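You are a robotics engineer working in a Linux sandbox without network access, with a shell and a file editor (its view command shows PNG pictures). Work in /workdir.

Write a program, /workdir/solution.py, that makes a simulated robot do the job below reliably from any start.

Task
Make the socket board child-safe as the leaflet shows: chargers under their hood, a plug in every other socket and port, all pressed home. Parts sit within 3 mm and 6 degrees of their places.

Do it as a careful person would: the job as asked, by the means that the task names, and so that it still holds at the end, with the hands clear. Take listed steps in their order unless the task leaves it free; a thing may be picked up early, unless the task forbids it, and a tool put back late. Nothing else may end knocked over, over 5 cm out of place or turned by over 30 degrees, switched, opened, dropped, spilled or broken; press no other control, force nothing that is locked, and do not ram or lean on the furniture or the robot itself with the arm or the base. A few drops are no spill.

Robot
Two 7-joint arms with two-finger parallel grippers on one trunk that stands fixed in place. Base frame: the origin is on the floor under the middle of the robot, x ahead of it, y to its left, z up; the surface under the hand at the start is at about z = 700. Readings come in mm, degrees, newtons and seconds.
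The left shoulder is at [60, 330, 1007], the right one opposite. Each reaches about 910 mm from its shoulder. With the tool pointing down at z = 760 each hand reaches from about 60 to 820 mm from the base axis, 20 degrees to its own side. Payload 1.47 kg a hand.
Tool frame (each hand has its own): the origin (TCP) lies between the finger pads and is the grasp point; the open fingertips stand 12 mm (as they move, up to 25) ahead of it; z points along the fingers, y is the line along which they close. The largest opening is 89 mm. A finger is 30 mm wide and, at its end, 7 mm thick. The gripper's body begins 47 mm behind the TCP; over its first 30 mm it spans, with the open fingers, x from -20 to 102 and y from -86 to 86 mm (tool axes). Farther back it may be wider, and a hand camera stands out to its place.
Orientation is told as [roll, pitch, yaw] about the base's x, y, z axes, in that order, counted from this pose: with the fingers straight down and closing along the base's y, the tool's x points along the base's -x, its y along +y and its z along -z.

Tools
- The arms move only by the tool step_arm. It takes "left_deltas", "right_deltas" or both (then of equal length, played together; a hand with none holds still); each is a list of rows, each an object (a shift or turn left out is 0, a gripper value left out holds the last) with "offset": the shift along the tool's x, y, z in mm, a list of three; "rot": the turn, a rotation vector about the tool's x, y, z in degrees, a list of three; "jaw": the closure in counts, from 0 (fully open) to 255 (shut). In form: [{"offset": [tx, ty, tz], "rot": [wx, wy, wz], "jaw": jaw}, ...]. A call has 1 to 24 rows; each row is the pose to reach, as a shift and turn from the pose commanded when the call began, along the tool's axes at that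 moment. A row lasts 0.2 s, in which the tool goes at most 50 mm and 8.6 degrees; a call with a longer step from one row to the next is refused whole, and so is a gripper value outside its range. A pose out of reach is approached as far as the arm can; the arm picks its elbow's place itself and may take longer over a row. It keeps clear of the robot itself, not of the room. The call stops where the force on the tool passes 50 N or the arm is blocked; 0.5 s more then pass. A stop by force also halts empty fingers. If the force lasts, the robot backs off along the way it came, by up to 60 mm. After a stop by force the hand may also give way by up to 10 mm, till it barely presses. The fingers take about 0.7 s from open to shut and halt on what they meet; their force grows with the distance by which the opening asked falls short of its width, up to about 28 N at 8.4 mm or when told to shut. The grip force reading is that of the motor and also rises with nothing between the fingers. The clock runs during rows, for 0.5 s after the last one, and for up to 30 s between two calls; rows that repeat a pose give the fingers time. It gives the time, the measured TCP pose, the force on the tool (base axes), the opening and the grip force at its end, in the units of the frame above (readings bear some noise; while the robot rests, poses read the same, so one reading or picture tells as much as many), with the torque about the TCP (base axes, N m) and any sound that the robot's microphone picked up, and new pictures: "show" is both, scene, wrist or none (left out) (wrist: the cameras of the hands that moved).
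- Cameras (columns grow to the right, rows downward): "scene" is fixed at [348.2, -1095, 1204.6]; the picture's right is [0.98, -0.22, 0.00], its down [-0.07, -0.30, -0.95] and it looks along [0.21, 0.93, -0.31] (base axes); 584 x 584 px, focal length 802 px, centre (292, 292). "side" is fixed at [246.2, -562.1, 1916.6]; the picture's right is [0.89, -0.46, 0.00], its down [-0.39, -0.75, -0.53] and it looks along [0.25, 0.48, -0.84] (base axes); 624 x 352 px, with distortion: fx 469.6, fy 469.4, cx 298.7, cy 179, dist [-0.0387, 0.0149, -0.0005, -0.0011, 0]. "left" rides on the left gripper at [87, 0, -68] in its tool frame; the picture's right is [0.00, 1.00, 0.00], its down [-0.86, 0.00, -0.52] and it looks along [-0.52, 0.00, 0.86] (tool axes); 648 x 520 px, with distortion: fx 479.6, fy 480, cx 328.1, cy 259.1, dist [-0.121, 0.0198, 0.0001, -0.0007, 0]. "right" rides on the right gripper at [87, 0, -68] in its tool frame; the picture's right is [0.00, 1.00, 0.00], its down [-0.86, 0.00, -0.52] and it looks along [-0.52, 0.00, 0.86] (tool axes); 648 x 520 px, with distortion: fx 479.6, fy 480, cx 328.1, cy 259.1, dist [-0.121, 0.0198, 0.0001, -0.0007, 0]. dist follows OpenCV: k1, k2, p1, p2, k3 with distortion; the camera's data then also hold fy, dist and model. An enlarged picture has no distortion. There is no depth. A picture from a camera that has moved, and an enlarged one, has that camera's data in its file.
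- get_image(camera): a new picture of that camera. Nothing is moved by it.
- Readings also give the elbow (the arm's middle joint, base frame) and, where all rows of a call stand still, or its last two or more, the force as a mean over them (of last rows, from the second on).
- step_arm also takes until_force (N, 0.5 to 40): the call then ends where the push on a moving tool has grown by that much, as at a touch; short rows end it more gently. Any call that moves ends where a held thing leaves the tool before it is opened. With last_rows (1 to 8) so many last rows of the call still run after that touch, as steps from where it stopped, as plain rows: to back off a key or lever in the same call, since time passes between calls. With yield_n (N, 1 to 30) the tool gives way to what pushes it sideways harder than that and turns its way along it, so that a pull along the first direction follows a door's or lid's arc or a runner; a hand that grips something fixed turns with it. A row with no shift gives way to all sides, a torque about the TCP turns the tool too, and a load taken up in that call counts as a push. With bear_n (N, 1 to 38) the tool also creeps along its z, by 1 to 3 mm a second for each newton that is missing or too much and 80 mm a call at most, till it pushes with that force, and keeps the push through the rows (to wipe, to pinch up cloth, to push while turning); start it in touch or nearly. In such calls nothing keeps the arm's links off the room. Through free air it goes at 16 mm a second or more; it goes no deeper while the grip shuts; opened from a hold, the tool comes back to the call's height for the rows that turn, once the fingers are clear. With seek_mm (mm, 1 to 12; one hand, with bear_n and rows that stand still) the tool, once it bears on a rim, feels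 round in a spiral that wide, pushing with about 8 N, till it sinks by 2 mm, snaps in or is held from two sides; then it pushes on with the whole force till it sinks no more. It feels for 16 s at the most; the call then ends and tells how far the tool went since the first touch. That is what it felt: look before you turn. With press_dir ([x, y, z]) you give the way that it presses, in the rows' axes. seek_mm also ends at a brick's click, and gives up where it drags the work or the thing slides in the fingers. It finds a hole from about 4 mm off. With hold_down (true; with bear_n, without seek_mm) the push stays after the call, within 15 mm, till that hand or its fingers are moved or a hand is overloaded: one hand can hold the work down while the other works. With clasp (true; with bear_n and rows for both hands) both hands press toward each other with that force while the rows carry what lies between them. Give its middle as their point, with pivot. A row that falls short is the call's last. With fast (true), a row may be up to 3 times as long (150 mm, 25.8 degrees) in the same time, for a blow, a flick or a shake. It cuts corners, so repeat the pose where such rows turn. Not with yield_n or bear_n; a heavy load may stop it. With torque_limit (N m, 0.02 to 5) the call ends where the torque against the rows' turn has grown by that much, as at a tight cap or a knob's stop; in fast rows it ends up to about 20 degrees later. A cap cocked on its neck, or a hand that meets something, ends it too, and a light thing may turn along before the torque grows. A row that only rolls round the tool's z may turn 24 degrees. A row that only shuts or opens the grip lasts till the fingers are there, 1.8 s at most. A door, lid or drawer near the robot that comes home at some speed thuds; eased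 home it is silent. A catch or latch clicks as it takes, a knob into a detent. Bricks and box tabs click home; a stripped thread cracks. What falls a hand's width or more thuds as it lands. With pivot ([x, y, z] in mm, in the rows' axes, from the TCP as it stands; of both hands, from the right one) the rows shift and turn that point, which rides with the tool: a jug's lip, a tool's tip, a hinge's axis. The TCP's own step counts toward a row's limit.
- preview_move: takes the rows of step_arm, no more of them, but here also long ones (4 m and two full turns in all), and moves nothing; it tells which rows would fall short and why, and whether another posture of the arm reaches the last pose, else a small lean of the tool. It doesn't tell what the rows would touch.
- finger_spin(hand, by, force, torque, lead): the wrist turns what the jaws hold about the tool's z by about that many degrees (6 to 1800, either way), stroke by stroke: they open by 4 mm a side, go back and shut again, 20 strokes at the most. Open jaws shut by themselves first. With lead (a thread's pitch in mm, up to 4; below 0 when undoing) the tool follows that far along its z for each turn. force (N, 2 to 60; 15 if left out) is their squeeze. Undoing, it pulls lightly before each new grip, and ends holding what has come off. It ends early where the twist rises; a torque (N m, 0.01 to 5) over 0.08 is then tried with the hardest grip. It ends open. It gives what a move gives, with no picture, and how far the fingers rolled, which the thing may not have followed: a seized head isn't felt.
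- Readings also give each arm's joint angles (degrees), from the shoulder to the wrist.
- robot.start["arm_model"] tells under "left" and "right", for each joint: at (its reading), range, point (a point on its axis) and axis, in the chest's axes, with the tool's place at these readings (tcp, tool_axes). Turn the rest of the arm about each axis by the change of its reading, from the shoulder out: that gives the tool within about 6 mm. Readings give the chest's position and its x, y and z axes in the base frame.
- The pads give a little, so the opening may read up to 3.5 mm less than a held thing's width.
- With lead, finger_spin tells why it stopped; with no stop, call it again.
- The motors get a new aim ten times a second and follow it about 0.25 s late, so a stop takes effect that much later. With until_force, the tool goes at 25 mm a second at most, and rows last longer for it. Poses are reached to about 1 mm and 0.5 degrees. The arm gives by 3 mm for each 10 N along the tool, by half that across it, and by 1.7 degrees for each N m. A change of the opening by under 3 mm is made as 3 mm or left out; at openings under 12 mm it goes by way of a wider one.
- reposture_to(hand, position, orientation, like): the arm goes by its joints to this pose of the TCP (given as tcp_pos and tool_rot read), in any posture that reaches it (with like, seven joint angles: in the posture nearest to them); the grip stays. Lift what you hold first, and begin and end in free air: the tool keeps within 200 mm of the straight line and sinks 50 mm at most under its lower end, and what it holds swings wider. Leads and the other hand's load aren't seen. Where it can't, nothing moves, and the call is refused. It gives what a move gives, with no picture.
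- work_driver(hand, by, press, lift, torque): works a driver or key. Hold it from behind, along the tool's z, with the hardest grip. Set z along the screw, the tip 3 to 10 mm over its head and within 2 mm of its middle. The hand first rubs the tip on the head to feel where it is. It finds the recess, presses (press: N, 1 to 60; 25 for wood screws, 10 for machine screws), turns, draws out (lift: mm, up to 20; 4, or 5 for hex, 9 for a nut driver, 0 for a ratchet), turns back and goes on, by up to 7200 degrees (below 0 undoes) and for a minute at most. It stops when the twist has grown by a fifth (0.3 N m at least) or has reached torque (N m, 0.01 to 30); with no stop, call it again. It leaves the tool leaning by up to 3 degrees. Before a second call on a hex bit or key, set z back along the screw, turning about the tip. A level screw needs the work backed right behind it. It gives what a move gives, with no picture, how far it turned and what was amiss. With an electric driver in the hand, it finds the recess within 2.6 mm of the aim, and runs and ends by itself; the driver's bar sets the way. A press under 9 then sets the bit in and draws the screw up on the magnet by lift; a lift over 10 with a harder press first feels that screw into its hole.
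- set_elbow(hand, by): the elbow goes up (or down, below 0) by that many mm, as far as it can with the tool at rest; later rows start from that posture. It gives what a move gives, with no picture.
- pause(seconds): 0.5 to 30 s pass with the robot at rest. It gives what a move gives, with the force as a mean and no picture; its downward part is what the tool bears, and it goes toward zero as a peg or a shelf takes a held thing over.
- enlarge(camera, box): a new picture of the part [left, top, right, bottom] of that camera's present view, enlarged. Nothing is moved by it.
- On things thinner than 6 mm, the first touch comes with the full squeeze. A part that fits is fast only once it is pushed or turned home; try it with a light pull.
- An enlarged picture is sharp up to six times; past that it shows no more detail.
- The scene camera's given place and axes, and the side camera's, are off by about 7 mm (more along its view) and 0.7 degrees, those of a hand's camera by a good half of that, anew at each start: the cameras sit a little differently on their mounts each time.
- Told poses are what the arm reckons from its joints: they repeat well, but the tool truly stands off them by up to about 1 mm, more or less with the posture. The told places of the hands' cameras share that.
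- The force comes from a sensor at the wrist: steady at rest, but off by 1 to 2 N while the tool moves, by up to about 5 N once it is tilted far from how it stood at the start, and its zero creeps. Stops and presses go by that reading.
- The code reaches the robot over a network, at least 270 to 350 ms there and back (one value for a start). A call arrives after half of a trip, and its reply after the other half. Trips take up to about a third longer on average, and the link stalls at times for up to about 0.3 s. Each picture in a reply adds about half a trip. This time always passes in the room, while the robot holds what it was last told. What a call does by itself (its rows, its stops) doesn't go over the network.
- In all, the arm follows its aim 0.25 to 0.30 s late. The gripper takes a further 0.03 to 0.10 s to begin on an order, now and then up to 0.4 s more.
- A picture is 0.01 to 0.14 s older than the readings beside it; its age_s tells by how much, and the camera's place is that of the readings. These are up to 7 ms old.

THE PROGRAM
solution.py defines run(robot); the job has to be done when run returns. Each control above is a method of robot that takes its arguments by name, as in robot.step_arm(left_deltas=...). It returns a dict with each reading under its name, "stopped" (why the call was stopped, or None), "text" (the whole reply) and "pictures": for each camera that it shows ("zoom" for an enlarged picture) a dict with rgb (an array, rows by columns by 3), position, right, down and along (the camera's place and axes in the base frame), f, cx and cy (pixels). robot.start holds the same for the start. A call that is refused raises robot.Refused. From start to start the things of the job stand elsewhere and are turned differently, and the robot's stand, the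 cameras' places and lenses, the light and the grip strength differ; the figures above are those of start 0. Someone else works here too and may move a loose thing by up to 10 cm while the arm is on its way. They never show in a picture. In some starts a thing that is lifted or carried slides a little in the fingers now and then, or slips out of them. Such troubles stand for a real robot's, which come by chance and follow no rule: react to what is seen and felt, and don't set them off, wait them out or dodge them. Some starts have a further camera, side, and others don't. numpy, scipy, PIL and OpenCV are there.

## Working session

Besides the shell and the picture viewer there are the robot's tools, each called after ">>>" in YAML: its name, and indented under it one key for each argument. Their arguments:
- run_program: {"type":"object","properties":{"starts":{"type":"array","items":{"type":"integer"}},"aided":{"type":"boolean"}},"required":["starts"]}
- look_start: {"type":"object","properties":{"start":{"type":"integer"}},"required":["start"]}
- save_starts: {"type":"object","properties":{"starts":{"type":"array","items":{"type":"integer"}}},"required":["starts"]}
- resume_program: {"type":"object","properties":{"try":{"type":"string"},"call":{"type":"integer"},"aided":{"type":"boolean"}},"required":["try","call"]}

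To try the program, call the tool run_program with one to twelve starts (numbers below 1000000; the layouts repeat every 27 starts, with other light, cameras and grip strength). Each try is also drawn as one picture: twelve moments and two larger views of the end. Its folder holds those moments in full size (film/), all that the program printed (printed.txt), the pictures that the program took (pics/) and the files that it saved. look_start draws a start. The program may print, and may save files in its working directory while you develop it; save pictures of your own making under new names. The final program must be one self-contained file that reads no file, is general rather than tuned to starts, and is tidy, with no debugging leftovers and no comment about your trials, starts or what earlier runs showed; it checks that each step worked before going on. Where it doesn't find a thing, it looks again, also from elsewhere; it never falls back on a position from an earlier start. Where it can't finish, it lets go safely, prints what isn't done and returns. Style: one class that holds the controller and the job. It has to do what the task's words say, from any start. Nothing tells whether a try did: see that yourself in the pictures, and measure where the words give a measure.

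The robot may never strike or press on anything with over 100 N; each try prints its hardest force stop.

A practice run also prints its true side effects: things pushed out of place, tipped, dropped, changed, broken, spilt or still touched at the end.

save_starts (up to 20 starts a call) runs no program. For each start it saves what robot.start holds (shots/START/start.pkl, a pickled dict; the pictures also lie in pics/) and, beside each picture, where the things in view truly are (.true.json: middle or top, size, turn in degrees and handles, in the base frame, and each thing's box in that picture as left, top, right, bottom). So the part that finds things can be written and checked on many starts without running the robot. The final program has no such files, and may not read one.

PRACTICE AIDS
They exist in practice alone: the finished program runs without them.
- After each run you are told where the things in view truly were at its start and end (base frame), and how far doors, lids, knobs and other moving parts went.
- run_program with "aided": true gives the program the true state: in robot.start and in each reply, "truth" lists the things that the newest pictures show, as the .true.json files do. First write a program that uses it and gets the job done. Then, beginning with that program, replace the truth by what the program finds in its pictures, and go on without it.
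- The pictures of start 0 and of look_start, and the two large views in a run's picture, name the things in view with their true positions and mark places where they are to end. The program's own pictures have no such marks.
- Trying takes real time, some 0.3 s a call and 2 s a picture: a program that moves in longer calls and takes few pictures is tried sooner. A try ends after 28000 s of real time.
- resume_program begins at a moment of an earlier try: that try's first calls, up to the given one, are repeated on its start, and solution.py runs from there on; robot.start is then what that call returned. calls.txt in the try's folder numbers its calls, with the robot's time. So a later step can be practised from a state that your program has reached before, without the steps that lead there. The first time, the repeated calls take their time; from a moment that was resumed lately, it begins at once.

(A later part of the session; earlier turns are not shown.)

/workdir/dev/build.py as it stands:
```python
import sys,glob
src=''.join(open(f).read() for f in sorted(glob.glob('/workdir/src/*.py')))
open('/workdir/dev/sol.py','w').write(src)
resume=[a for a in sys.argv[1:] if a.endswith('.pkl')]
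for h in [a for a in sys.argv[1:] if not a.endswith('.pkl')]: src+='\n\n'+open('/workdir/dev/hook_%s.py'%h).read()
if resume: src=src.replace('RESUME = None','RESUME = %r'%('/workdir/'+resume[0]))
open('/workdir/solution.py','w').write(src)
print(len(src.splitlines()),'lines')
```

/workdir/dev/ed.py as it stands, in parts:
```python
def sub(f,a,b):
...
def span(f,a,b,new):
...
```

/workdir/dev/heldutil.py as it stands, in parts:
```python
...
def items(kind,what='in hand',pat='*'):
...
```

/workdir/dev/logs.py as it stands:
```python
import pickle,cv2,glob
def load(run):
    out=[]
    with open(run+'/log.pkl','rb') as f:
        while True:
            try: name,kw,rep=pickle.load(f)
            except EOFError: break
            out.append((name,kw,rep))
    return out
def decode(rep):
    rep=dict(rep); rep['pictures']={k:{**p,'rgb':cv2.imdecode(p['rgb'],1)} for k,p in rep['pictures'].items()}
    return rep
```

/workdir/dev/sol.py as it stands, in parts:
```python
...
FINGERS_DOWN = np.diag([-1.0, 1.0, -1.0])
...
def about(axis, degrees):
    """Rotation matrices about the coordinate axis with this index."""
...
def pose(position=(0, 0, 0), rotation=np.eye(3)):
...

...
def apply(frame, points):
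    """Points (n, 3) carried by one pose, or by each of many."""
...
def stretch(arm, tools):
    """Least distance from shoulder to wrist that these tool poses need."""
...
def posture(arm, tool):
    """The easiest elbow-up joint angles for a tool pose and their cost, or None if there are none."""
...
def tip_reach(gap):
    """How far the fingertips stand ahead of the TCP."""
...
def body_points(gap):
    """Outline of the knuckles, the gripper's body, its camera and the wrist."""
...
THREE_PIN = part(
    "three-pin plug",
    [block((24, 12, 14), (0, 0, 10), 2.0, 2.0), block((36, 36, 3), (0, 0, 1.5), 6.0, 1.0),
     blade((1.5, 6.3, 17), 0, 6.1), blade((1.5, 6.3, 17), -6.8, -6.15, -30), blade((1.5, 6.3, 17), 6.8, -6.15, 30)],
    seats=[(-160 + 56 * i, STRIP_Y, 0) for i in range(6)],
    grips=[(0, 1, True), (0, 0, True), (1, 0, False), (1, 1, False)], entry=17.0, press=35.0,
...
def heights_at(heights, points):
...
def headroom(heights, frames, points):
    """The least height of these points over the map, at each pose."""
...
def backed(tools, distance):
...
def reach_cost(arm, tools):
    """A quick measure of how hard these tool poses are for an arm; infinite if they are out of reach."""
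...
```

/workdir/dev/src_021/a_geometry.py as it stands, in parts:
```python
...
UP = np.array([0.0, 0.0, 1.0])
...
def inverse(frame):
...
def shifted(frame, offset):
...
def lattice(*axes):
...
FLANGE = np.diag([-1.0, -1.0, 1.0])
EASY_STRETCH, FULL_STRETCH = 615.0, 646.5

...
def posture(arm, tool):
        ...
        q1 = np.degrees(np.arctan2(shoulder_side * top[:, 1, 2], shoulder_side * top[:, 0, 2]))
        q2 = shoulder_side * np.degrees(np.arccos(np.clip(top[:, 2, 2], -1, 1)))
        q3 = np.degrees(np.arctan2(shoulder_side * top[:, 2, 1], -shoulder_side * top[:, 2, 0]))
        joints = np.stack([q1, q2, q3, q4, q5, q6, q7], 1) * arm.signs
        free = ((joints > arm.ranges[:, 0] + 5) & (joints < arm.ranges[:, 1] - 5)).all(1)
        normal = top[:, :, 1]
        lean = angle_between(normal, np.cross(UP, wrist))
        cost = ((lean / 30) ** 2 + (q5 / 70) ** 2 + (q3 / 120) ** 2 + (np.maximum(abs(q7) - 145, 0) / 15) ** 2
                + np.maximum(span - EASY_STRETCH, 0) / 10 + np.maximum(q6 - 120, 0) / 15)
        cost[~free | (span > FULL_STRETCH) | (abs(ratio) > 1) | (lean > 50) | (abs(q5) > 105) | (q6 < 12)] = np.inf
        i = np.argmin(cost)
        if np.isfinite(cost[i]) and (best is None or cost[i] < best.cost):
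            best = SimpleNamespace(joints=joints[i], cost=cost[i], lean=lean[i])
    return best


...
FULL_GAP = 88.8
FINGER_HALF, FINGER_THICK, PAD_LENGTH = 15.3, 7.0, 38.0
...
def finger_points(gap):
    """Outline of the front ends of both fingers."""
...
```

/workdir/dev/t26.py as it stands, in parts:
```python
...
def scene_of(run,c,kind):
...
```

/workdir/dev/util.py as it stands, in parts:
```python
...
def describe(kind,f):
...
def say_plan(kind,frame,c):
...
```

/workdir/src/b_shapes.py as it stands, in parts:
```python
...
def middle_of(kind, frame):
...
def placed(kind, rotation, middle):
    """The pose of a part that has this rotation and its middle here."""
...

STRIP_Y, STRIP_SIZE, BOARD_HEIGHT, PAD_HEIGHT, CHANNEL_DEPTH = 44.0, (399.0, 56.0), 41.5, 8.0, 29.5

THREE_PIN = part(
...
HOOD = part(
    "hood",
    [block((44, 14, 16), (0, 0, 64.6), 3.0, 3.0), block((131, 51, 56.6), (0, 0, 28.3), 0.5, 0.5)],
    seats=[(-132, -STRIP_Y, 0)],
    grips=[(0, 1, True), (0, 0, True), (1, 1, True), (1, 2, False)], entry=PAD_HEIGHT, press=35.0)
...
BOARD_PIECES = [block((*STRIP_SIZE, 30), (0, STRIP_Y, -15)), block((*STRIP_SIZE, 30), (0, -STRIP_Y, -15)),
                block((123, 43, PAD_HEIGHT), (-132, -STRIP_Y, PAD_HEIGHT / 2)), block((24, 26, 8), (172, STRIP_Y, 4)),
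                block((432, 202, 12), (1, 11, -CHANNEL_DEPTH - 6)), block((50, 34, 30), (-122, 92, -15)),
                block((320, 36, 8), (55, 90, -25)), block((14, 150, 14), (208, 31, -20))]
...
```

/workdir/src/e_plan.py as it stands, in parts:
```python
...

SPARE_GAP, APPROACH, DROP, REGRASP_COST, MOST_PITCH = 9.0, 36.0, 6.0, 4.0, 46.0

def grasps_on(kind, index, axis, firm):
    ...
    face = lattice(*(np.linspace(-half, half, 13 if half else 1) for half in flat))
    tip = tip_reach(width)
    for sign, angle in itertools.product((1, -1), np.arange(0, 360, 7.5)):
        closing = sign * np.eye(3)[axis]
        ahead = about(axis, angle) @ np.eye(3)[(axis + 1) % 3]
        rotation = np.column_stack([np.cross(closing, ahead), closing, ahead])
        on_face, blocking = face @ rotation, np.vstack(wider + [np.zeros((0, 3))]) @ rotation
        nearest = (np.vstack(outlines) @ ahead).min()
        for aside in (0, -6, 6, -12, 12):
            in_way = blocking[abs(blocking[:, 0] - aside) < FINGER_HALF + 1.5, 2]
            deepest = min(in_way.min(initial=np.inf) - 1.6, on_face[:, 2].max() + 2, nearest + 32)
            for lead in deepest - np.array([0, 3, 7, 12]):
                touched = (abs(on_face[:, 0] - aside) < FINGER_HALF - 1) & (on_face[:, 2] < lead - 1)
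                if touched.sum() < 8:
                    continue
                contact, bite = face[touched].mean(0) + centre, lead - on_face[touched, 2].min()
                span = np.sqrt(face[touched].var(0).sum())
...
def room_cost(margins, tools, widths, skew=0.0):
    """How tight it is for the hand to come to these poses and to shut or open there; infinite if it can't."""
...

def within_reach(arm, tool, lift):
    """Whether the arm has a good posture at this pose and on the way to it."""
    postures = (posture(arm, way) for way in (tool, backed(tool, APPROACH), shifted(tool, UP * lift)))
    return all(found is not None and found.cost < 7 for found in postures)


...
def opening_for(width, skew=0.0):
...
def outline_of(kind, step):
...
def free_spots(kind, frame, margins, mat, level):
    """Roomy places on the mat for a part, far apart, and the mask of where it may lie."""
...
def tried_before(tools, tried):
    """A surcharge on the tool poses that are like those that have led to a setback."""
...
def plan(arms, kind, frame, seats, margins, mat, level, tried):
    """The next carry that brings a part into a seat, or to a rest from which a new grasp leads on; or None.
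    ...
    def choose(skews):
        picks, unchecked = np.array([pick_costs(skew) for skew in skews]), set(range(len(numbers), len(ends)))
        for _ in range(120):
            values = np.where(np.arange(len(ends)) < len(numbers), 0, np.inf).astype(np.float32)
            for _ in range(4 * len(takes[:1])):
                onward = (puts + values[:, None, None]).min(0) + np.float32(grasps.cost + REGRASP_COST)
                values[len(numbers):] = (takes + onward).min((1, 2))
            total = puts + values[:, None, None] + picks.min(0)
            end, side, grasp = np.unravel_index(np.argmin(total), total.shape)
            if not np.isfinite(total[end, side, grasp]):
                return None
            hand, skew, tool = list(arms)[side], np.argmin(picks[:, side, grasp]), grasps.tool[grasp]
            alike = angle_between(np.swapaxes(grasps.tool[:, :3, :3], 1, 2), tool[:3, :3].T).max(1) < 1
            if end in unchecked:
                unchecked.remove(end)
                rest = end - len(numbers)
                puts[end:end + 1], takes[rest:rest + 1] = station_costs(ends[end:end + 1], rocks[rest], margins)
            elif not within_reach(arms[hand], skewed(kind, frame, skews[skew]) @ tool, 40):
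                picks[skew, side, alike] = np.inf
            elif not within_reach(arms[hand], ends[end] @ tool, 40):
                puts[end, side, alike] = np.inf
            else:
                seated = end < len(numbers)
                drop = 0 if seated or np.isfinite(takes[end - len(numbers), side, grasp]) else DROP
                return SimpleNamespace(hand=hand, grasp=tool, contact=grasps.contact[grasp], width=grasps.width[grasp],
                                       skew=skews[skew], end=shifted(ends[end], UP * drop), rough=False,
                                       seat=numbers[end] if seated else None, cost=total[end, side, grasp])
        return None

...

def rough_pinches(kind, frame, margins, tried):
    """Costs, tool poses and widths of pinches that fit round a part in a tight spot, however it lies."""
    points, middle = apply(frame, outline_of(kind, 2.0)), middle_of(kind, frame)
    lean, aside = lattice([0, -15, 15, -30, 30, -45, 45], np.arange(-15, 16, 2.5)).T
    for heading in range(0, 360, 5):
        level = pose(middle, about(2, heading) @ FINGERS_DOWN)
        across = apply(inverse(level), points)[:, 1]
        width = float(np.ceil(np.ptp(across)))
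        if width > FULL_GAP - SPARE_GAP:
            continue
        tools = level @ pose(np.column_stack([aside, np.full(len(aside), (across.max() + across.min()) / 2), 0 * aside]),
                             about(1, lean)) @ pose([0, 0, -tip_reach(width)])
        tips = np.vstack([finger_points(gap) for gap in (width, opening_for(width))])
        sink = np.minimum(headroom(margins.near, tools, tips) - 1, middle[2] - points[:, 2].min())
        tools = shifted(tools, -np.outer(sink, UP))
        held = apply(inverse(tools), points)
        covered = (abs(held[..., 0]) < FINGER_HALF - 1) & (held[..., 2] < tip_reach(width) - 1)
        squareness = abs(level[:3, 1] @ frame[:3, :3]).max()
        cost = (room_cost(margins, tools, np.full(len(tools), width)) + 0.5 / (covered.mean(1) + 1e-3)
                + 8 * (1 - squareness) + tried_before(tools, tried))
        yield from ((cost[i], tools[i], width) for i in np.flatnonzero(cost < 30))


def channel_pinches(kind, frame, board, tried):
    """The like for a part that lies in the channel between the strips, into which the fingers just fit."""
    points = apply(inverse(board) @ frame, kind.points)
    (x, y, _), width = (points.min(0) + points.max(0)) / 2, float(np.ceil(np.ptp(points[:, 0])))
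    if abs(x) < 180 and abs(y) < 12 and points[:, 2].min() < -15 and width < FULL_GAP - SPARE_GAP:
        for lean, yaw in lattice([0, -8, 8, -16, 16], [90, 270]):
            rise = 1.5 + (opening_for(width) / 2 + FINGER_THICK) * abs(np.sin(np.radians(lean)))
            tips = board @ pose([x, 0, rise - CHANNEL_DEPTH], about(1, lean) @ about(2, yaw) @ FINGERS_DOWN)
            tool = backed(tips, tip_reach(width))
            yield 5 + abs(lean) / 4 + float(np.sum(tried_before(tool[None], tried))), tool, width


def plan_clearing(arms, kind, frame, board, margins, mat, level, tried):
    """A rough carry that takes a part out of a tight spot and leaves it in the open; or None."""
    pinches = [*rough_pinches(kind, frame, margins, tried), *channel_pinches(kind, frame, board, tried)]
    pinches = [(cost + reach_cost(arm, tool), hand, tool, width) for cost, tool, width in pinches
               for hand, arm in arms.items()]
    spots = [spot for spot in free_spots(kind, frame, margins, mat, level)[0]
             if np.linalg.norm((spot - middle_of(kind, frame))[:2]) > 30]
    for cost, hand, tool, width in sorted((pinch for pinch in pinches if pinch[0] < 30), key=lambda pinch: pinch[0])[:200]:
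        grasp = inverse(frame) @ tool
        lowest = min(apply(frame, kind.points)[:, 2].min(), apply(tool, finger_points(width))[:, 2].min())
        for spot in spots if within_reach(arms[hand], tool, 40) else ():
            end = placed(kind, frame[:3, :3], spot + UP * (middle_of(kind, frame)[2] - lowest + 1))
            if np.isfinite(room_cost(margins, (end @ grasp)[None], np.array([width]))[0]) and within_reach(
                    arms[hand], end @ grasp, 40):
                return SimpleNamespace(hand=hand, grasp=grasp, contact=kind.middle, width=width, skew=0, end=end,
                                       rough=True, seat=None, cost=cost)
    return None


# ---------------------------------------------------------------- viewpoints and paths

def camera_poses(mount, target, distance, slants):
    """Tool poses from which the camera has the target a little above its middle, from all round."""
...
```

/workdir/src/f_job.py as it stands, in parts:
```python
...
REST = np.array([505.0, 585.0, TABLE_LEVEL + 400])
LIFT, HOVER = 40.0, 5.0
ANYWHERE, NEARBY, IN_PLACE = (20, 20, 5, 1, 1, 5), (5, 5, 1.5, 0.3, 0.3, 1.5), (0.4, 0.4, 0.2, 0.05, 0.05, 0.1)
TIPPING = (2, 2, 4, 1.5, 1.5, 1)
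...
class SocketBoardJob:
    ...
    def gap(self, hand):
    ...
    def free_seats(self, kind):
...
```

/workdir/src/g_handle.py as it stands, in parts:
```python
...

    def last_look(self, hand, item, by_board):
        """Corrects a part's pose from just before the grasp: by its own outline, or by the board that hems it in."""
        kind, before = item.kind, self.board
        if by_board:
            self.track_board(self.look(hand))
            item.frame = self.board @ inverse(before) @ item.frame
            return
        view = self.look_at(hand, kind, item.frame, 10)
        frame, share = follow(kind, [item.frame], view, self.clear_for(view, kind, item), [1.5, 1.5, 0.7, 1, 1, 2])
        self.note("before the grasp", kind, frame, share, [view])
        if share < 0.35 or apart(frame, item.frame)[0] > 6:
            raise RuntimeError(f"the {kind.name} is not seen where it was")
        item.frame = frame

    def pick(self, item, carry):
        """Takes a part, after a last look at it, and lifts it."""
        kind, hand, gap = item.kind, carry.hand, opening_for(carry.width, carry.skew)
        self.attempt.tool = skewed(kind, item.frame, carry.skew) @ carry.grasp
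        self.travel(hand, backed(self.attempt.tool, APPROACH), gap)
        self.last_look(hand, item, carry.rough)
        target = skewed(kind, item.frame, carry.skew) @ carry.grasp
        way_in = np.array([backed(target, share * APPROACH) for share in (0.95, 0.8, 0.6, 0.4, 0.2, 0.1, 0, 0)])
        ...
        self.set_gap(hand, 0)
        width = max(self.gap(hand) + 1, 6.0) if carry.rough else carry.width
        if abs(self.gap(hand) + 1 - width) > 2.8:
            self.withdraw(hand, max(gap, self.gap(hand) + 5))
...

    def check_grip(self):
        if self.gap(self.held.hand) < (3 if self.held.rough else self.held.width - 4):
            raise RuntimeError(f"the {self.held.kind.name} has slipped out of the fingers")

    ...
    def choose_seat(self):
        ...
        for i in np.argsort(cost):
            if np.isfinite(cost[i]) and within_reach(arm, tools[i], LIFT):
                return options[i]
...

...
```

```bash
cd /workdir/dev && grep -h -m1 "listed" ../runs/02[124]_*/trace.txt | grep -o "('hood', \[[^]]*\])"; for r in ../runs/02[124]_*; do echo $r $(grep -m1 "inspect hood" $r/trace.txt); done
```

```text
('hood', [776, -185, 740])
('hood', [810, -355, 741])
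('hood', [777, -296, 742])
('hood', [840, -324, 740])
('hood', [788, -61, 743])
('hood', [804, -404, 743])
('hood', [785, -257, 742])
('hood', [798, -399, 741])
('hood', [789, -414, 744])
('hood', [813, -201, 743])
('hood', [839, -472, 739])
('hood', [822, -393, 748])
('hood', [827, -412, 744])
('hood', [797, -452, 739])
('hood', [820, -381, 743])
../runs/021_start0 [703 1123] inspect hood [774.5, -184.6, 741.4] tilt 90 yaw -77 share 0.84
../runs/021_start3 [607 958] inspect hood [808.1, -355.1, 741.6] tilt 90 yaw -96 share 0.90
../runs/021_start7 [608 1031] inspect hood [777.2, -295.8, 740.9] tilt 90 yaw 72 share 0.86
../runs/022_start28 [659 1117] inspect hood [837.3, -326.4, 741.4] tilt 90 yaw -30 share 0.94
../runs/022_start29 [735 1157] inspect hood [787.4, -59.9, 741.6] tilt 90 yaw 176 share 0.94
../runs/022_start31 [678 1096] inspect hood [803.9, -404.5, 742.0] tilt 90 yaw -143 share 0.90
../runs/022_start32 [591 973] inspect hood [784.9, -257.6, 741.1] tilt 90 yaw -15 share 0.94
../runs/022_start33 [698 1096] inspect hood [797.3, -398.2, 742.4] tilt 90 yaw -157 share 0.91
../runs/022_start35 [740 1180] inspect hood [791.5, -416.0, 741.2] tilt 90 yaw 54 share 0.81
../runs/024_start36 [604 932] inspect hood [813.7, -201.3, 741.6] tilt 90 yaw 169 share 0.89
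../runs/024_start37
../runs/024_start39 [697 1100] inspect hood [825.3, -394.9, 741.9] tilt 90 yaw 55 share 0.95
../runs/024_start40 [673 1071] inspect hood [827.5, -412.8, 741.9] tilt 90 yaw 82 share 0.94
../runs/024_start41 [648 1102] inspect hood [797.0, -451.7, 740.8] tilt 90 yaw 51 share 0.98
../runs/024_start42 [687 1061] inspect hood [820.1, -379.9, 742.0] tilt 90 yaw 136 share 0.91
```

```bash
cd /workdir/dev && cat > t27.py <<'E'
from util import *
from t26 import scene_of
job,item,scene=scene_of('024_start37',306,THREE_PIN); arm=job.arms['left']
print(arm.ranges, arm.shoulder)
for r in (840,860,870,880,890):
  for tilt in (35,45,55,65):
    for spin in (0,180):
        # fingertip middle at radius r, lowest corner 2 mm over the mat
        R=about(1,-tilt)@about(2,spin)@FINGERS_DOWN
        tip=np.array([arm.shoulder[0]+r,arm.shoulder[1],717+15.3*np.sin(np.radians(tilt))])
        T=backed(pose(tip,R),tip_reach(30))
        p=posture(arm,T); body=apply(T,body_points(40.0))[:,2].min()-715
        print(r,tilt,spin,'stretch %.0f'%stretch(arm,T),'body %.0f'%body,'rc %.1f'%reach_cost(arm,T), p and (np.round(p.joints),round(p.cost,1),round(p.lean)))
E
python t27.py; grep -h -A3 "preview" ../runs/024_start37/calls.txt | head -10
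```

```text
[[-175.  175.]
 [-116.  118.]
 [-175.  175.]
 [  -3.  181.]
 [-175.  175.]
 [ -95.  178.]
 [-175.  175.]] [  60.1  330.1 1006.8]
840 35 0 stretch 630 body 23 rc inf (array([ 11.,  77., -23.,  48.,  39.,  25., 162.]), np.float64(4.0), 23)
840 35 180 stretch 630 body 36 rc 1.7 (array([ 0., 74., -0., 51., -0., 20., -0.]), np.float64(1.5), 0)
840 45 0 stretch 610 body 3 rc inf (array([ 21.,  79., -36.,  54.,  80.,  16., 135.]), np.float64(3.8), 36)
840 45 180 stretch 610 body 32 rc 0.7 (array([ 21.,  79., -36.,  54.,  80.,  16., -45.]), np.float64(3.8), 36)
840 55 0 stretch 602 body -18 rc inf None
840 55 180 stretch 602 body 26 rc 1.0 None
840 65 0 stretch 607 body -41 rc inf None
840 65 180 stretch 607 body 9 rc 1.4 None
860 35 0 stretch 650 body 23 rc inf None
860 35 180 stretch 650 body 36 rc inf None
860 45 0 stretch 630 body 3 rc inf (array([ 11.,  81., -20.,  46.,  47.,  12., 153.]), np.float64(3.3), 21)
860 45 180 stretch 630 body 32 rc 1.9 (array([-11.,  81.,  20.,  46., -47.,  12.,  27.]), np.float64(3.0), 21)
860 55 0 stretch 621 body -18 rc inf None
860 55 180 stretch 621 body 26 rc 1.5 None
860 65 0 stretch 625 body -41 rc inf None
860 65 180 stretch 625 body 9 rc 2.3 None
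870 35 0 stretch 660 body 23 rc inf None
870 35 180 stretch 660 body 36 rc inf None
870 45 0 stretch 640 body 3 rc inf (array([  8.,  84., -17.,  39.,  35.,  14., 162.]), np.float64(4.6), 18)
870 45 180 stretch 640 body 32 rc 2.7 (array([  6.,  83., -13.,  40.,  28.,  13., -15.]), np.float64(3.0), 14)
870 55 0 stretch 631 body -18 rc inf None
870 55 180 stretch 631 body 26 rc 2.3 None
870 65 0 stretch 635 body -41 rc inf None
870 65 180 stretch 635 body 9 rc 3.0 None
880 35 0 stretch 670 body 23 rc inf None
880 35 180 stretch 670 body 36 rc inf None
880 45 0 stretch 649 body 3 rc inf None
880 45 180 stretch 649 body 32 rc inf None
880 55 0 stretch 641 body -18 rc inf None
880 55 180 stretch 641 body 26 rc 3.1 None
880 65 0 stretch 644 body -41 rc inf None
880 65 180 stretch 644 body 9 rc 3.8 None
890 35 0 stretch 680 body 23 rc inf None
890 35 180 stretch 680 body 36 rc inf None
890 45 0 stretch 659 body 3 rc inf None
890 45 180 stretch 659 body 32 rc inf None
890 55 0 stretch 650 body -18 rc inf None
890 55 180 stretch 650 body 26 rc inf None
890 65 0 stretch 653 body -41 rc inf None
890 65 180 stretch 653 body 9 rc inf None
5 15.9 s preview_move
6 17.9 s step_arm
7 18.2 s get_image
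8 18.9 s preview_move
9 21.2 s step_arm
10 21.6 s get_image
11 22.2 s preview_move
12 24.9 s step_arm
13 25.3 s get_image
14 26.3 s preview_move
```

```bash
cd /workdir/dev && cp -r ../src src_024 && cat ed.py && python - <<'E'
import logs,glob,numpy as np
# opening read with nothing between the fingers, and on the tabs
for run in ('024_start40','024_start41','022_start35','022_start29'):
    L=logs.load('../runs/'+run); g=[]
    for name,kw,rep in L:
        if name=='step_arm' and isinstance(rep,dict):
            for h in ('left','right'):
                rows=kw.get(h+'_deltas')
                if rows and any(r.get('jaw')==255 for r in rows): g.append(rep[h+'_finger_gap'])
    print(run,g)
E
```

```text
def sub(f,a,b):
    f='/workdir/'+f; s=open(f).read(); assert s.count(a)==1,(f,s.count(a),a); open(f,'w').write(s.replace(a,b))
def span(f,a,b,new):
    f='/workdir/'+f; s=open(f).read(); i=s.index(a); j=s.index(b,i+1) if b else len(s); open(f,'w').write(s[:i]+new+s[j:])
024_start40 [12.0, 12.0, 24.4, 12.0, 12.0, 12.0, 24.4, 12.0, 12.0, 12.0, 12.8, 13.2, 18.0, 18.0, 34.0, 34.0, 34.0, 34.0]
024_start41 [12.0, 12.0, 36.0, 36.0, 12.0, 24.4, 24.8, 12.0, 12.0, 12.0, 12.0, 13.2, 18.0, 18.4, 18.0, 28.0, 34.0, 34.0, 57.2, 14.0]
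022_start35 [12.0, 12.0, 12.0, 12.0, 12.0, 12.0, 12.0, 12.0, 12.0, 13.1, 13.1, 13.1, 13.6, 17.9, 17.9, 17.9, 28.3, 28.1, 34.0, 56.8, 0.0, 0.0, 0.0]
022_start29 [12.0, 12.0, 12.0, 24.4, 12.0, 36.1, 12.0, 12.0, 12.0, 12.0, 12.0, 12.0, 17.9, 18.4, 17.9, 17.9, 28.1, 34.0, 34.0, 0.0, 56.8, 14.5]
```

```bash
cd /workdir/dev && python - <<'E'
from ed import *
sub('src/a_geometry.py','''                + np.maximum(span - EASY_STRETCH, 0) / 10 + np.maximum(q6 - 120, 0) / 15)
        cost[~free | (span > FULL_STRETCH) | (abs(ratio) > 1) | (lean > 50) | (abs(q5) > 105) | (q6 < 12)] = np.inf''',
'''                + np.maximum(span - EASY_STRETCH, 0) / 10 + np.maximum(q6 - 120, 0) / 15 + AWKWARD * (q6 < 12))
        cost[~free | (span > FULL_STRETCH) | (abs(ratio) > 1) | (lean > 50) | (abs(q5) > 105) | (q6 < -25)] = np.inf''')
sub('src/a_geometry.py','EASY_STRETCH, FULL_STRETCH = 615.0, 646.5','EASY_STRETCH, FULL_STRETCH, AWKWARD = 615.0, 646.5, 7.0')
sub('src/e_plan.py','''def within_reach(arm, tool, lift):
    """Whether the arm has a good posture at this pose and on the way to it."""
    postures = (posture(arm, way) for way in (tool, backed(tool, APPROACH), shifted(tool, UP * lift)))
    return all(found is not None and found.cost < 7 for found in postures)''',
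'''def within_reach(arm, tool, limit=AWKWARD):
    """Whether the arm has a good posture at this pose and on the way to it and from it."""
    postures = (posture(arm, way) for way in (tool, backed(tool, APPROACH), shifted(tool, UP * LIFT)))
    return all(found is not None and found.cost < limit for found in postures)''')
sub('src/e_plan.py','SPARE_GAP, APPROACH, DROP, REGRASP_COST, MOST_PITCH = 9.0, 36.0, 6.0, 4.0, 46.0','SPARE_GAP, APPROACH, LIFT, HOVER, DROP = 9.0, 36.0, 40.0, 5.0, 6.0\nREGRASP_COST, MOST_PITCH = 4.0, 46.0')
sub('src/f_job.py','LIFT, HOVER = 40.0, 5.0\n','')
sub('src/e_plan.py','skews[skew]) @ tool, 40)','skews[skew]) @ tool)')
sub('src/e_plan.py','ends[end] @ tool, 40)','ends[end] @ tool)')
sub('src/g_handle.py','within_reach(arm, tools[i], LIFT)','within_reach(arm, tools[i])')
sub('src/e_plan.py','for aside in (0, -6, 6, -12, 12):','for aside in (0, -6, 6, -12, 12) + (-24, 24) * bool(flat.max() > 40):')
span('src/e_plan.py','def rough_pinches','def channel_pinches','''def rough_pinches(kind, frame, margins, tried):
    """Costs, tool poses and widths of pinches that fit round a part in a tight or far spot, however it lies."""
    points, middle = apply(frame, outline_of(kind, 2.0)), middle_of(kind, frame)
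    lean, aside = lattice([0, -15, 15, -30, 30, -45, 45, -55, 55], np.linspace(-1, 1, 13) * max(0.8 * kind.radius, 15)).T
    for heading in range(0, 360, 5):
        level = pose(middle, about(2, heading) @ FINGERS_DOWN)
        across = apply(inverse(level), points)[:, 1]
        width = float(np.ceil(np.ptp(across)))
        if width > FULL_GAP - SPARE_GAP:
            continue
        tools = level @ pose(np.column_stack([aside, np.full(len(aside), (across.max() + across.min()) / 2), 0 * aside]),
                             about(1, lean)) @ pose([0, 0, -tip_reach(width)])
        tips = np.vstack([finger_points(gap) for gap in (width, opening_for(width))])
        sink = np.minimum(headroom(margins.near, tools, tips) - 1, middle[2] - points[:, 2].min())
        tools = shifted(tools, -np.outer(sink, UP))
        held = apply(inverse(tools), points)
        too_deep = np.maximum(-20 - np.where(abs(held[..., 0]) < 30, held[..., 2], 0).min(1), 0)
        tools = tools @ pose(np.outer(-too_deep, UP))
        covered = (abs(held[..., 0]) < FINGER_HALF - 1) & (held[..., 2] + too_deep[:, None] < tip_reach(width) - 1)
        squareness = abs(level[:3, 1] @ frame[:3, :3]).max()
        cost = (room_cost(margins, tools, np.full(len(tools), width)) + 0.5 / (covered.mean(1) + 1e-3)
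                + 8 * (1 - squareness) + tried_before(tools, tried))
        yield from ((cost[i], tools[i], width) for i in np.flatnonzero(cost < 30))


def wall_pinches(kind, frame, margins, tried):
    """The like for the hood, by an end wall, with one finger reaching in past a side wall."""
    if kind is HOOD:
        length, breadth, _ = HOOD.pieces[1].half - HOOD_WALL / 2
        end, side, pitch, yaw = lattice([-1, 1], [-1, 1], range(0, 60, 5), [90, 270]).T
        rim = pose(np.column_stack([end * length, side * (breadth - 4), 0 * end]), about(0, side * pitch))
        tips = rim @ pose(np.column_stack([0 * end, -side * FINGER_HALF, 0 * end + 22]), about(2, yaw))
        tools = backed(frame @ tips, tip_reach(HOOD_WALL))
        cost = 3 + room_cost(margins, tools, np.full(len(tools), HOOD_WALL)) + tried_before(tools, tried)
        yield from zip(cost, tools, itertools.repeat(HOOD_WALL))


''')
span('src/e_plan.py','def plan_clearing','# ---------------------------------------------------------------- viewpoints','''def plan_clearing(arms, kind, frame, board, margins, mat, level, tried):
    """A rough carry that takes a part out of a tight or far spot and leaves it in the open; or None."""
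    pinches = [*rough_pinches(kind, frame, margins, tried), *wall_pinches(kind, frame, margins, tried),
               *channel_pinches(kind, frame, board, tried)]
    pinches = [(cost + reach_cost(arm, tool), hand, tool, width) for cost, tool, width in pinches
               for hand, arm in arms.items()]
    pinches = sorted((pinch for pinch in pinches if pinch[0] < 30), key=lambda pinch: pinch[0])[:200]
    middle = middle_of(kind, frame)
    spots = [spot for spot in free_spots(kind, frame, margins, mat, level)[0] if np.linalg.norm((spot - middle)[:2]) > 30]
    for limit, (cost, hand, tool, width) in itertools.product((AWKWARD, 2 * AWKWARD), pinches):
        grasp = inverse(frame) @ tool
        lowest = min(apply(frame, kind.points)[:, 2].min(), apply(tool, finger_points(width))[:, 2].min())
        for spot, yaw in itertools.product(spots, (0, 45, -45, 90, -90)) if within_reach(arms[hand], tool, limit) else ():
            end = placed(kind, about(2, yaw) @ frame[:3, :3], spot + UP * (middle[2] - lowest + 1))
            if np.isfinite(reach_cost(arms[hand], end @ grasp) + room_cost(margins, (end @ grasp)[None], np.array([width]))
                           ) and within_reach(arms[hand], end @ grasp):
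                return SimpleNamespace(hand=hand, grasp=grasp, contact=kind.middle, width=width, skew=0, end=end,
                                       rough=True, seat=None, cost=cost)
    return None


''')
sub('src/b_shapes.py','CHANNEL_DEPTH = 44.0, (399.0, 56.0), 41.5, 8.0, 29.5','CHANNEL_DEPTH = 44.0, (399.0, 56.0), 41.5, 8.0, 29.5\nHOOD_WALL = 3.0')
sub('src/g_handle.py','width = max(self.gap(hand) + 1, 6.0) if carry.rough','width = max(self.gap(hand) + 1, 5.0) if carry.rough')
sub('src/g_handle.py','< (3 if self.held.rough','< (1.2 if self.held.rough')
sub('src/g_handle.py','''    def last_look(self, hand, item, by_board):
        """Corrects a part's pose from just before the grasp: by its own outline, or by the board that hems it in."""
        kind, before = item.kind, self.board
        if by_board:
''','''    def last_look(self, hand, item, rough):
        """Corrects a part's pose from just before the grasp: by its own outline, or by the board that hems it in."""
        kind, before = item.kind, self.board
        base = BOARD_PIECES[4]
        if rough and (abs((inverse(self.board @ base.frame) @ item.frame)[:2, 3]) < base.half[:2] + 20).all():
''')
E
python build.py log trace && cat > t28.py <<'E'
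from util import *
from t26 import scene_of
for run,c,kind in (('024_start37',306,THREE_PIN),('024_start40',684,HOOD)):
    job,item,scene=scene_of(run,c,kind); f=item.frame; t=time.time()
    c=plan(job.arms,kind,f,job.free_seats(kind),*scene); print(say_plan(kind,f,c),time.time()-t)
    c=plan_clearing(job.arms,kind,f,job.board,*scene); print(say_plan(kind,f,c),time.time()-t)
    T=f@c.grasp; print(T,stretch(job.arms[c.hand],T),posture(job.arms[c.hand],T),posture(job.arms[c.hand],c.end@c.grasp))
    H=apply(c.grasp.__class__ and inverse(c.grasp),kind.points); print(H.min(0),H.max(0))
E
python t28.py
```

```text
2175 lines
None 6.305082321166992
left w39 sk0 seat None cost 6.5 pitch 115 picktilt 55 endtilt 55 end [770.  300.  733.8] tilt 60 yaw 115 8.141584396362305
[[  0.55   0.26   0.79 915.58]
 [  0.15  -0.97   0.21 250.84]
 [  0.82  -0.    -0.57 742.08]
 [  0.     0.     0.     1.  ]] 644.5615298381474 namespace(joints=array([ 12.64,  88.84, -23.3 ,  33.24, -32.01,  12.69,  66.  ]), cost=np.float64(4.0062566309663765), lean=np.float64(23.974312340648893)) namespace(joints=array([ -23.61,   70.21,   18.03,   59.24,   44.06,   62.34, -117.  ]), cost=np.float64(0.9164756712552159), lean=np.float64(17.141281690570192))
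[-16.68 -18.8    7.57] [23.06 18.8  43.83]
None 1.6025941371917725
right w3 sk0 seat None cost 3.6 pitch 125 picktilt 35 endtilt 35 end [670.   40.  741.4] tilt 90 yaw 82 1.7187838554382324
[[   0.81   -0.14    0.57  775.75]
 [  -0.11   -0.99   -0.08 -470.02]
 [   0.57    0.     -0.82  755.25]
 [   0.      0.      0.      1.  ]] 533.7164020412496 namespace(joints=array([ 10.48,  56.26, -23.2 ,  85.36,  69.67,  13.51, -54.  ]), cost=np.float64(1.4423844874877028), lean=np.float64(19.311983156664926)) namespace(joints=array([ 49.07,  41.68, -20.59, 106.04, -51.67,  13.15,  93.  ]), cost=np.float64(0.7795739373541339), lean=np.float64(13.59127885504396))
[ -10.59 -129.5    -1.35] [66.09  1.5  72.48]
```

```bash
cd /workdir/dev && python - <<'E'
from ed import *
span('src/e_plan.py','    middle = middle_of(kind, frame)\n    spots = [spot for','# ---------------------------------------------------------------- viewpoints','''    middle, (spots, safe) = middle_of(kind, frame), free_spots(kind, frame, margins, mat, level)
    ends = [placed(kind, about(2, yaw) @ frame[:3, :3], spot + UP * (middle[2] + 1))
            for spot in spots if np.linalg.norm((spot - middle)[:2]) > 30 for yaw in (0, 45, -45, 90, -90)]
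    ends = [end for end in ends if heights_at(safe, apply(end, outline_of(kind, 10.0))).all()]
    for limit, (cost, hand, tool, width) in itertools.product((AWKWARD, 2 * AWKWARD), pinches):
        arm, grasp = arms[hand], inverse(frame) @ tool
        lowest = min(apply(frame, kind.points)[:, 2].min(), apply(tool, finger_points(width))[:, 2].min())
        for end in shifted(np.array(ends), -UP * lowest) if ends and within_reach(arm, tool, limit) else ():
            there = (end @ grasp)[None]
            if np.isfinite(reach_cost(arm, there) + room_cost(margins, there, np.array([width]))) and within_reach(
                    arm, there[0]):
                return SimpleNamespace(hand=hand, grasp=grasp, contact=kind.middle, width=width, skew=0, end=end,
                                       rough=True, seat=None, cost=cost)
    return None


''')
E
python build.py log trace && python t28.py | grep -v "^ \[\|^\[" && cat > t29.py <<'E'
from util import *
from t26 import scene_of
import sys
which=sys.argv[1]; n=int(sys.argv[2]); rng=np.random.default_rng(int(sys.argv[3]))
run,c,kind={'plug':('024_start37',306,THREE_PIN),'hood':('024_start40',684,HOOD)}[which]
job,item,scene=scene_of(run,c,kind); print('leaflet',job.leaflet[:3,3],'board',job.board[:3,3])
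k=0
while k<n:
    way=kind.ways[rng.integers(len(kind.ways))]
    if which=='hood':
        way=[w for w in kind.ways if abs(w.rotation[2,1])>.9][rng.integers(2)]; p=np.array([rng.uniform(780,950),rng.uniform(-560,-60)])
    else:
        r=rng.uniform(850,905); a=np.radians(rng.uniform(-8,10)); p=np.array([60+r*np.cos(a),330+r*np.sin(a)])
    yaw=rng.uniform(0,360); f=placed(kind,about(2,yaw)@way.rotation,np.array([*p,job.level+way.depth]))
    pts=apply(f,outline_of(kind,5.0))
    if (pts[:,2]-heights_at(scene[0].bare,pts)).min()<-2: continue
    k+=1; t=time.time()
    c=plan(job.arms,kind,f,job.free_seats(kind),*scene) or plan_clearing(job.arms,kind,f,job.board,*scene)
    arm=job.arms['left' if p[1]>0 else 'right']
    print('r %.0f'%np.linalg.norm(p-arm.shoulder[:2]),describe(kind,f),'|',c and ('ROUGH ' if c.rough else '')+say_plan(kind,f,c)[:66],'%.0fs'%(time.time()-t),flush=True)
E
(python t29.py plug 36 1 > o1.txt &  python t29.py hood 60 1 > o2.txt; wait); sort -k2 -n o1.txt; sort -k2 -n o2.txt
```

```text
2177 lines
None 5.566769123077393
left w39 sk0 seat None cost 6.5 pitch 115 picktilt 55 endtilt 55 end [770.  300.  733.8] tilt 60 yaw 115 7.363131523132324
None 2.1029951572418213
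right w3 sk0 seat None cost 3.6 pitch 125 picktilt 35 endtilt 35 end [670.   40.  741.4] tilt 90 yaw 82 2.3138346672058105
leaflet [886.   -72.   714.62] board [650.8  -69.52 756.88]
r 852 [911.9 352.5 733.2] tilt 44 yaw 174 | left w12 sk0 seat None cost 19.4 pitch 83 picktilt 44 endtilt 44 e 3s
r 853 [907.3 431.9 733.2] tilt 44 yaw 51 | left w12 sk-10 seat None cost 24.5 pitch 83 picktilt 44 endtilt 44 3s
r 853 [911.8 382.8 736.6] tilt 0 yaw -53 | left w24 sk-10 seat 5 cost 14.6 pitch 45 picktilt 45 endtilt 45 en 3s
r 861 [919.8 280.8 729.8] tilt 115 yaw 90 | ROUGH left w40 sk0 seat None cost 4.9 pitch 110 picktilt 45 endtilt 45 e 4s
r 863 [919.  417.8 736.6] tilt 0 yaw 76 | left w24 sk0 seat None cost 16.3 pitch 53 picktilt 53 endtilt 53 e 3s
r 863 [921.9 279.2 729.8] tilt 115 yaw -154 | left w36 sk-20 seat None cost 37.0 pitch 157 picktilt 43 endtilt 4 4s
r 864 [917.6 437.1 726.6] tilt 180 yaw 3 | left w36 sk0 seat None cost 31.5 pitch 135 picktilt 45 endtilt 20  4s
r 865 [916.9 211.5 733.2] tilt 44 yaw -136 | left w24 sk-10 seat 5 cost 15.5 pitch 45 picktilt 44 endtilt 45 en 3s
r 867 [927.1 324.2 732.4] tilt 62 yaw -62 | ROUGH left w42 sk0 seat None cost 6.3 pitch 68 picktilt 55 endtilt 55 en 4s
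r 870 [930.1 331.1 732.3] tilt 62 yaw 132 | left w36 sk-20 seat None cost 32.0 pitch 112 picktilt 51 endtilt 5 4s
r 871 [929.9 295.1 733.2] tilt 44 yaw -103 | left w24 sk10 seat None cost 27.0 pitch 75 picktilt 61 endtilt 61  5s
r 871 [930.7 323.6 729.8] tilt 115 yaw 59 | ROUGH left w39 sk0 seat None cost 5.7 pitch 112 picktilt 55 endtilt 55 e 4s
r 872 [923.5 210.2 732.6] tilt 62 yaw 94 | left w24 sk0 seat None cost 18.8 pitch 15 picktilt 47 endtilt 15 e 5s
r 873 [928.2 237.3 726.6] tilt 180 yaw 48 | left w36 sk10 seat None cost 33.3 pitch 120 picktilt 60 endtilt 12 4s
r 875 [930.8 244.8 726.4] tilt 132 yaw 145 | ROUGH left w38 sk0 seat None cost 8.1 pitch 103 picktilt 55 endtilt 55 e 3s
r 876 [927.8 453.6 733.2] tilt 44 yaw 144 | left w12 sk0 seat None cost 13.5 pitch 8 picktilt 51 endtilt 38 en 4s
r 877 [924.3 477.  726.2] tilt 132 yaw -14 | ROUGH left w42 sk0 seat None cost 8.4 pitch 103 picktilt 45 endtilt 45 e 4s
r 878 [934.  415.  732.4] tilt 62 yaw 53 | left w36 sk-20 seat None cost 37.8 pitch 127 picktilt 66 endtilt 1 5s
r 880 [932.7 215.  729.8] tilt 115 yaw 91 | ROUGH left w40 sk0 seat None cost 7.0 pitch 110 picktilt 45 endtilt 45 e 3s
r 880 [937.2 261.5 729.8] tilt 115 yaw 179 | ROUGH left w38 sk0 seat None cost 7.2 pitch 70 picktilt 45 endtilt 45 en 6s
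r 880 [939.  298.3 729.8] tilt 115 yaw 104 | ROUGH left w40 sk0 seat None cost 6.3 pitch 103 picktilt 55 endtilt 55 e 3s
r 882 [934.8 213.9 726.4] tilt 132 yaw -118 | ROUGH left w38 sk0 seat None cost 6.3 pitch 173 picktilt 55 endtilt 55 e 4s
r 882 [935.5 439.3 732.4] tilt 62 yaw -98 | ROUGH left w39 sk0 seat None cost 7.3 pitch 79 picktilt 45 endtilt 45 en 4s
r 884 [939.5 422.1 726.4] tilt 132 yaw -139 | ROUGH left w45 sk0 seat None cost 8.7 pitch 152 picktilt 55 endtilt 55 e 7s
r 885 [939.5 430.1 732.6] tilt 62 yaw -13 | ROUGH left w42 sk0 seat None cost 8.4 pitch 82 picktilt 45 endtilt 45 en 6s
r 887 [942.4 425.4 732.4] tilt 62 yaw 69 | ROUGH left w39 sk0 seat None cost 12.5 pitch 49 picktilt 45 endtilt 45 e 5s
r 890 [948.  388.5 733.2] tilt 44 yaw 164 | ROUGH left w35 sk0 seat None cost 8.4 pitch 93 picktilt 55 endtilt 55 en 5s
r 890 [949.5 357.1 729.8] tilt 115 yaw -80 | ROUGH left w40 sk0 seat None cost 10.5 pitch 100 picktilt 55 endtilt 55  4s
r 892 [949.1 400.9 733.2] tilt 44 yaw 38 | ROUGH left w39 sk0 seat None cost 11.1 pitch 89 picktilt 55 endtilt 55 e 5s
r 894 [951.3 259.  733.2] tilt 44 yaw 38 | ROUGH left w51 sk0 seat None cost 16.5 pitch 18 picktilt 55 endtilt 55 e 5s
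r 895 [946.9 453.7 732.3] tilt 62 yaw -122 | None 7s
r 896 [954.8 284.3 729.8] tilt 115 yaw -103 | ROUGH left w40 sk0 seat None cost 27.7 pitch 84 picktilt 55 endtilt 55 e 5s
r 897 [949.1 451.4 726.6] tilt 180 yaw -10 | ROUGH left w48 sk0 seat None cost 12.6 pitch 125 picktilt 55 endtilt 55  4s
r 898 [956.1 382.9 729.8] tilt 115 yaw 112 | ROUGH left w40 sk0 seat None cost 14.7 pitch 109 picktilt 55 endtilt 55  5s
r 902 [958.3 245.  732.3] tilt 62 yaw -18 | None 6s
r 903 [963.1 350.3 732.6] tilt 62 yaw 42 | None 4s
leaflet [886.   -76.   714.73] board [ 541.21 -138.97  756.24]
r 727 [ 781.2 -237.1  740.2] tilt 90 yaw -101 | right w57 sk0 seat None cost 12.4 pitch 90 picktilt 23 endtilt 23  2s
r 728 [ 781.  -428.8  740.2] tilt 90 yaw 152 | right w57 sk0 seat None cost 11.4 pitch 90 picktilt 23 endtilt 23  2s
r 730 [ 789.5 -367.2  740.2] tilt 90 yaw -158 | right w57 sk0 seat None cost 11.5 pitch 90 picktilt 23 endtilt 23  3s
r 737 [ 797.1 -321.7  740.2] tilt 90 yaw -130 | right w44 sk0 seat None cost 9.4 pitch 60 picktilt 30 endtilt 60 e 3s
r 740 [ 793.6 -424.1  740.2] tilt 90 yaw -153 | right w44 sk0 seat 0 cost 6.9 pitch 38 picktilt 52 endtilt 38 end  0s
r 744 [ 793.9 -451.8  740.2] tilt 90 yaw 149 | right w57 sk0 seat None cost 11.4 pitch 90 picktilt 23 endtilt 23  2s
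r 749 [ 786.6 -514.1  740.2] tilt 90 yaw 76 | right w44 sk0 seat None cost 9.1 pitch 53 picktilt 38 endtilt 53 e 3s
r 752 [ 806.8 -421.9  740.2] tilt 90 yaw 151 | right w44 sk0 seat 0 cost 7.7 pitch 23 picktilt 67 endtilt 23 end  0s
r 753 [ 790.5 -513.5  740.2] tilt 90 yaw -13 | right w57 sk0 seat None cost 11.4 pitch 90 picktilt 23 endtilt 23  2s
r 760 [ 816.9 -399.   740.2] tilt 90 yaw -165 | right w57 sk0 seat None cost 11.9 pitch 90 picktilt 15 endtilt 15  4s
r 762 [ 809.7 -464.1  740.2] tilt 90 yaw -167 | right w44 sk0 seat 0 cost 8.0 pitch 30 picktilt 60 endtilt 30 end  0s
r 763 [ 822.5 -360.4  740.2] tilt 90 yaw -19 | right w57 sk0 seat None cost 11.4 pitch 90 picktilt 23 endtilt 23  2s
r 768 [ 821.3 -431.6  740.2] tilt 90 yaw 26 | right w44 sk0 seat 0 cost 6.9 pitch 38 picktilt 52 endtilt 38 end  0s
r 768 [ 827.7 -317.4  740.2] tilt 90 yaw -7 | right w57 sk0 seat None cost 11.4 pitch 90 picktilt 23 endtilt 23  2s
r 770 [ 824.9 -415.8  740.2] tilt 90 yaw 35 | right w57 sk0 seat None cost 11.6 pitch 90 picktilt 60 endtilt 30  3s
r 771 [ 825.4 -418.4  740.2] tilt 90 yaw -63 | right w57 sk0 seat None cost 11.8 pitch 90 picktilt 60 endtilt 30  2s
r 773 [ 832.5 -362.2  740.2] tilt 90 yaw -21 | right w57 sk0 seat None cost 11.4 pitch 90 picktilt 23 endtilt 23  2s
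r 774 [ 813.5 -508.   740.2] tilt 90 yaw 142 | right w44 sk0 seat None cost 11.0 pitch 53 picktilt 38 endtilt 53  3s
r 777 [ 821.7 -175.7  740.2] tilt 90 yaw 76 | right w57 sk0 seat None cost 13.9 pitch 90 picktilt 60 endtilt 30  1s
r 777 [ 833.4 -403.5  740.2] tilt 90 yaw -152 | right w44 sk0 seat 0 cost 6.9 pitch 38 picktilt 52 endtilt 38 end  0s
r 778 [ 827.9 -452.4  740.2] tilt 90 yaw -130 | right w57 sk0 seat None cost 11.8 pitch 90 picktilt 60 endtilt 30  3s
r 785 [ 831.6 -472.8  740.2] tilt 90 yaw 175 | right w57 sk0 seat None cost 12.5 pitch 90 picktilt 23 endtilt 23  4s
r 786 [ 844.8 -369.3  740.2] tilt 90 yaw -179 | right w57 sk0 seat None cost 12.0 pitch 90 picktilt 23 endtilt 68  4s
r 787 [ 822.7 -522.4  740.2] tilt 90 yaw -13 | right w57 sk0 seat None cost 11.4 pitch 90 picktilt 23 endtilt 23  2s
r 787 [805.3 -77.5 740.2] tilt 90 yaw 145 | right w57 sk0 seat None cost 11.6 pitch 90 picktilt 60 endtilt 30  2s
r 788 [803.4 -68.1 740.2] tilt 90 yaw 1 | right w57 sk0 seat None cost 12.6 pitch 90 picktilt 23 endtilt 23  3s
r 795 [ 837.4 -493.9  740.2] tilt 90 yaw 139 | right w44 sk0 seat 0 cost 10.5 pitch 45 picktilt 45 endtilt 45 end 2s
r 795 [ 846.7 -444.1  740.2] tilt 90 yaw -57 | right w44 sk0 seat 0 cost 5.7 pitch 23 picktilt 67 endtilt 23 end  0s
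r 795 [ 854.8 -351.8  740.2] tilt 90 yaw -105 | ROUGH right w3 sk0 seat None cost 3.6 pitch 125 picktilt 35 endtilt 35 e 2s
r 799 [ 848.5 -458.3  740.2] tilt 90 yaw 94 | ROUGH right w3 sk0 seat None cost 3.6 pitch 125 picktilt 35 endtilt 35 e 2s
r 802 [ 841.2 -513.2  740.2] tilt 90 yaw -144 | right w44 sk0 seat 0 cost 5.7 pitch 23 picktilt 67 endtilt 23 end  0s
r 802 [ 842.5 -505.1  740.2] tilt 90 yaw 73 | ROUGH right w3 sk0 seat None cost 3.6 pitch 125 picktilt 35 endtilt 35 e 2s
r 802 [ 861.1 -367.1  740.2] tilt 90 yaw -139 | right w44 sk0 seat 0 cost 6.9 pitch 38 picktilt 52 endtilt 38 end  0s
r 805 [ 855.3 -455.4  740.2] tilt 90 yaw -34 | right w57 sk0 seat None cost 11.7 pitch 90 picktilt 60 endtilt 30  2s
r 805 [ 859.3 -423.4  740.2] tilt 90 yaw 103 | right w44 sk0 seat 0 cost 8.0 pitch 45 picktilt 45 endtilt 45 end  0s
r 812 [ 863.  -453.6  740.2] tilt 90 yaw 48 | right w57 sk0 seat None cost 13.5 pitch 90 picktilt 60 endtilt 30  2s
r 813 [ 867.3 -429.6  740.2] tilt 90 yaw 141 | right w57 sk0 seat None cost 11.7 pitch 90 picktilt 60 endtilt 30  3s
r 815 [ 874.6 -348.4  740.2] tilt 90 yaw -30 | right w57 sk0 seat None cost 11.8 pitch 90 picktilt 60 endtilt 30  2s
r 817 [831.6 -60.5 740.2] tilt 90 yaw 94 | ROUGH left w3 sk0 seat None cost 3.6 pitch 125 picktilt 35 endtilt 35 en 2s
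r 818 [ 861.1 -496.2  740.2] tilt 90 yaw 80 | ROUGH right w3 sk0 seat None cost 3.6 pitch 125 picktilt 35 endtilt 35 e 2s
r 828 [ 887.5 -369.4  740.2] tilt 90 yaw -117 | right w44 sk0 seat 0 cost 8.0 pitch 45 picktilt 45 endtilt 45 end  0s
r 829 [ 887.6 -369.8  740.2] tilt 90 yaw -99 | right w44 sk0 seat 0 cost 8.0 pitch 45 picktilt 45 endtilt 45 end  0s
r 837 [ 886.6 -461.6  740.2] tilt 90 yaw 88 | ROUGH right w3 sk0 seat None cost 3.6 pitch 125 picktilt 35 endtilt 35 e 2s
r 843 [ 879.4 -527.4  740.2] tilt 90 yaw 19 | right w57 sk0 seat None cost 11.6 pitch 90 picktilt 60 endtilt 30  2s
r 843 [ 885.8 -501.6  740.2] tilt 90 yaw 41 | right w44 sk0 seat 0 cost 5.7 pitch 23 picktilt 67 endtilt 23 end  0s
r 846 [ 892.9 -479.7  740.2] tilt 90 yaw 159 | right w57 sk0 seat None cost 12.4 pitch 90 picktilt 45 endtilt 45  3s
r 847 [ 902.  -421.8  740.2] tilt 90 yaw 48 | ROUGH right w3 sk0 seat None cost 3.6 pitch 125 picktilt 35 endtilt 35 e 2s
r 850 [ 896.5 -481.8  740.2] tilt 90 yaw 139 | right w57 sk0 seat None cost 11.6 pitch 90 picktilt 60 endtilt 30  2s
r 851 [ 897.8 -478.1  740.2] tilt 90 yaw 9 | right w57 sk0 seat None cost 12.4 pitch 90 picktilt 45 endtilt 45  4s
r 857 [ 912.4 -421.1  740.2] tilt 90 yaw -31 | right w57 sk0 seat None cost 11.6 pitch 90 picktilt 60 endtilt 30  3s
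r 857 [ 913.5 -412.5  740.2] tilt 90 yaw -83 | ROUGH right w3 sk0 seat None cost 3.6 pitch 125 picktilt 35 endtilt 35 e 1s
r 858 [ 914.  -408.4  740.2] tilt 90 yaw 163 | right w57 sk0 seat None cost 12.4 pitch 90 picktilt 45 endtilt 45  4s
r 867 [ 916.4 -464.3  740.2] tilt 90 yaw 29 | right w57 sk0 seat None cost 12.4 pitch 90 picktilt 68 endtilt 23  2s
r 871 [ 908.4 -527.3  740.2] tilt 90 yaw 60 | ROUGH right w3 sk0 seat None cost 3.7 pitch 130 picktilt 40 endtilt 40 e 2s
r 873 [ 930.4 -401.7  740.2] tilt 90 yaw 8 | right w57 sk0 seat None cost 12.4 pitch 90 picktilt 45 endtilt 45  3s
r 877 [ 909.3 -546.8  740.2] tilt 90 yaw 161 | right w57 sk0 seat None cost 12.4 pitch 90 picktilt 45 endtilt 45  4s
r 880 [ 924.  -497.8  740.2] tilt 90 yaw -96 | right w44 sk0 seat 0 cost 8.0 pitch 45 picktilt 45 endtilt 45 end  0s
r 895 [ 941.8 -482.8  740.2] tilt 90 yaw -176 | right w57 sk0 seat None cost 13.6 pitch 90 picktilt 45 endtilt 45  3s
r 896 [ 941.6 -487.9  740.2] tilt 90 yaw -18 | right w57 sk0 seat None cost 12.4 pitch 90 picktilt 53 endtilt 38  4s
r 897 [ 943.8 -484.7  740.2] tilt 90 yaw 174 | right w57 sk0 seat None cost 12.4 pitch 90 picktilt 53 endtilt 38  3s
```

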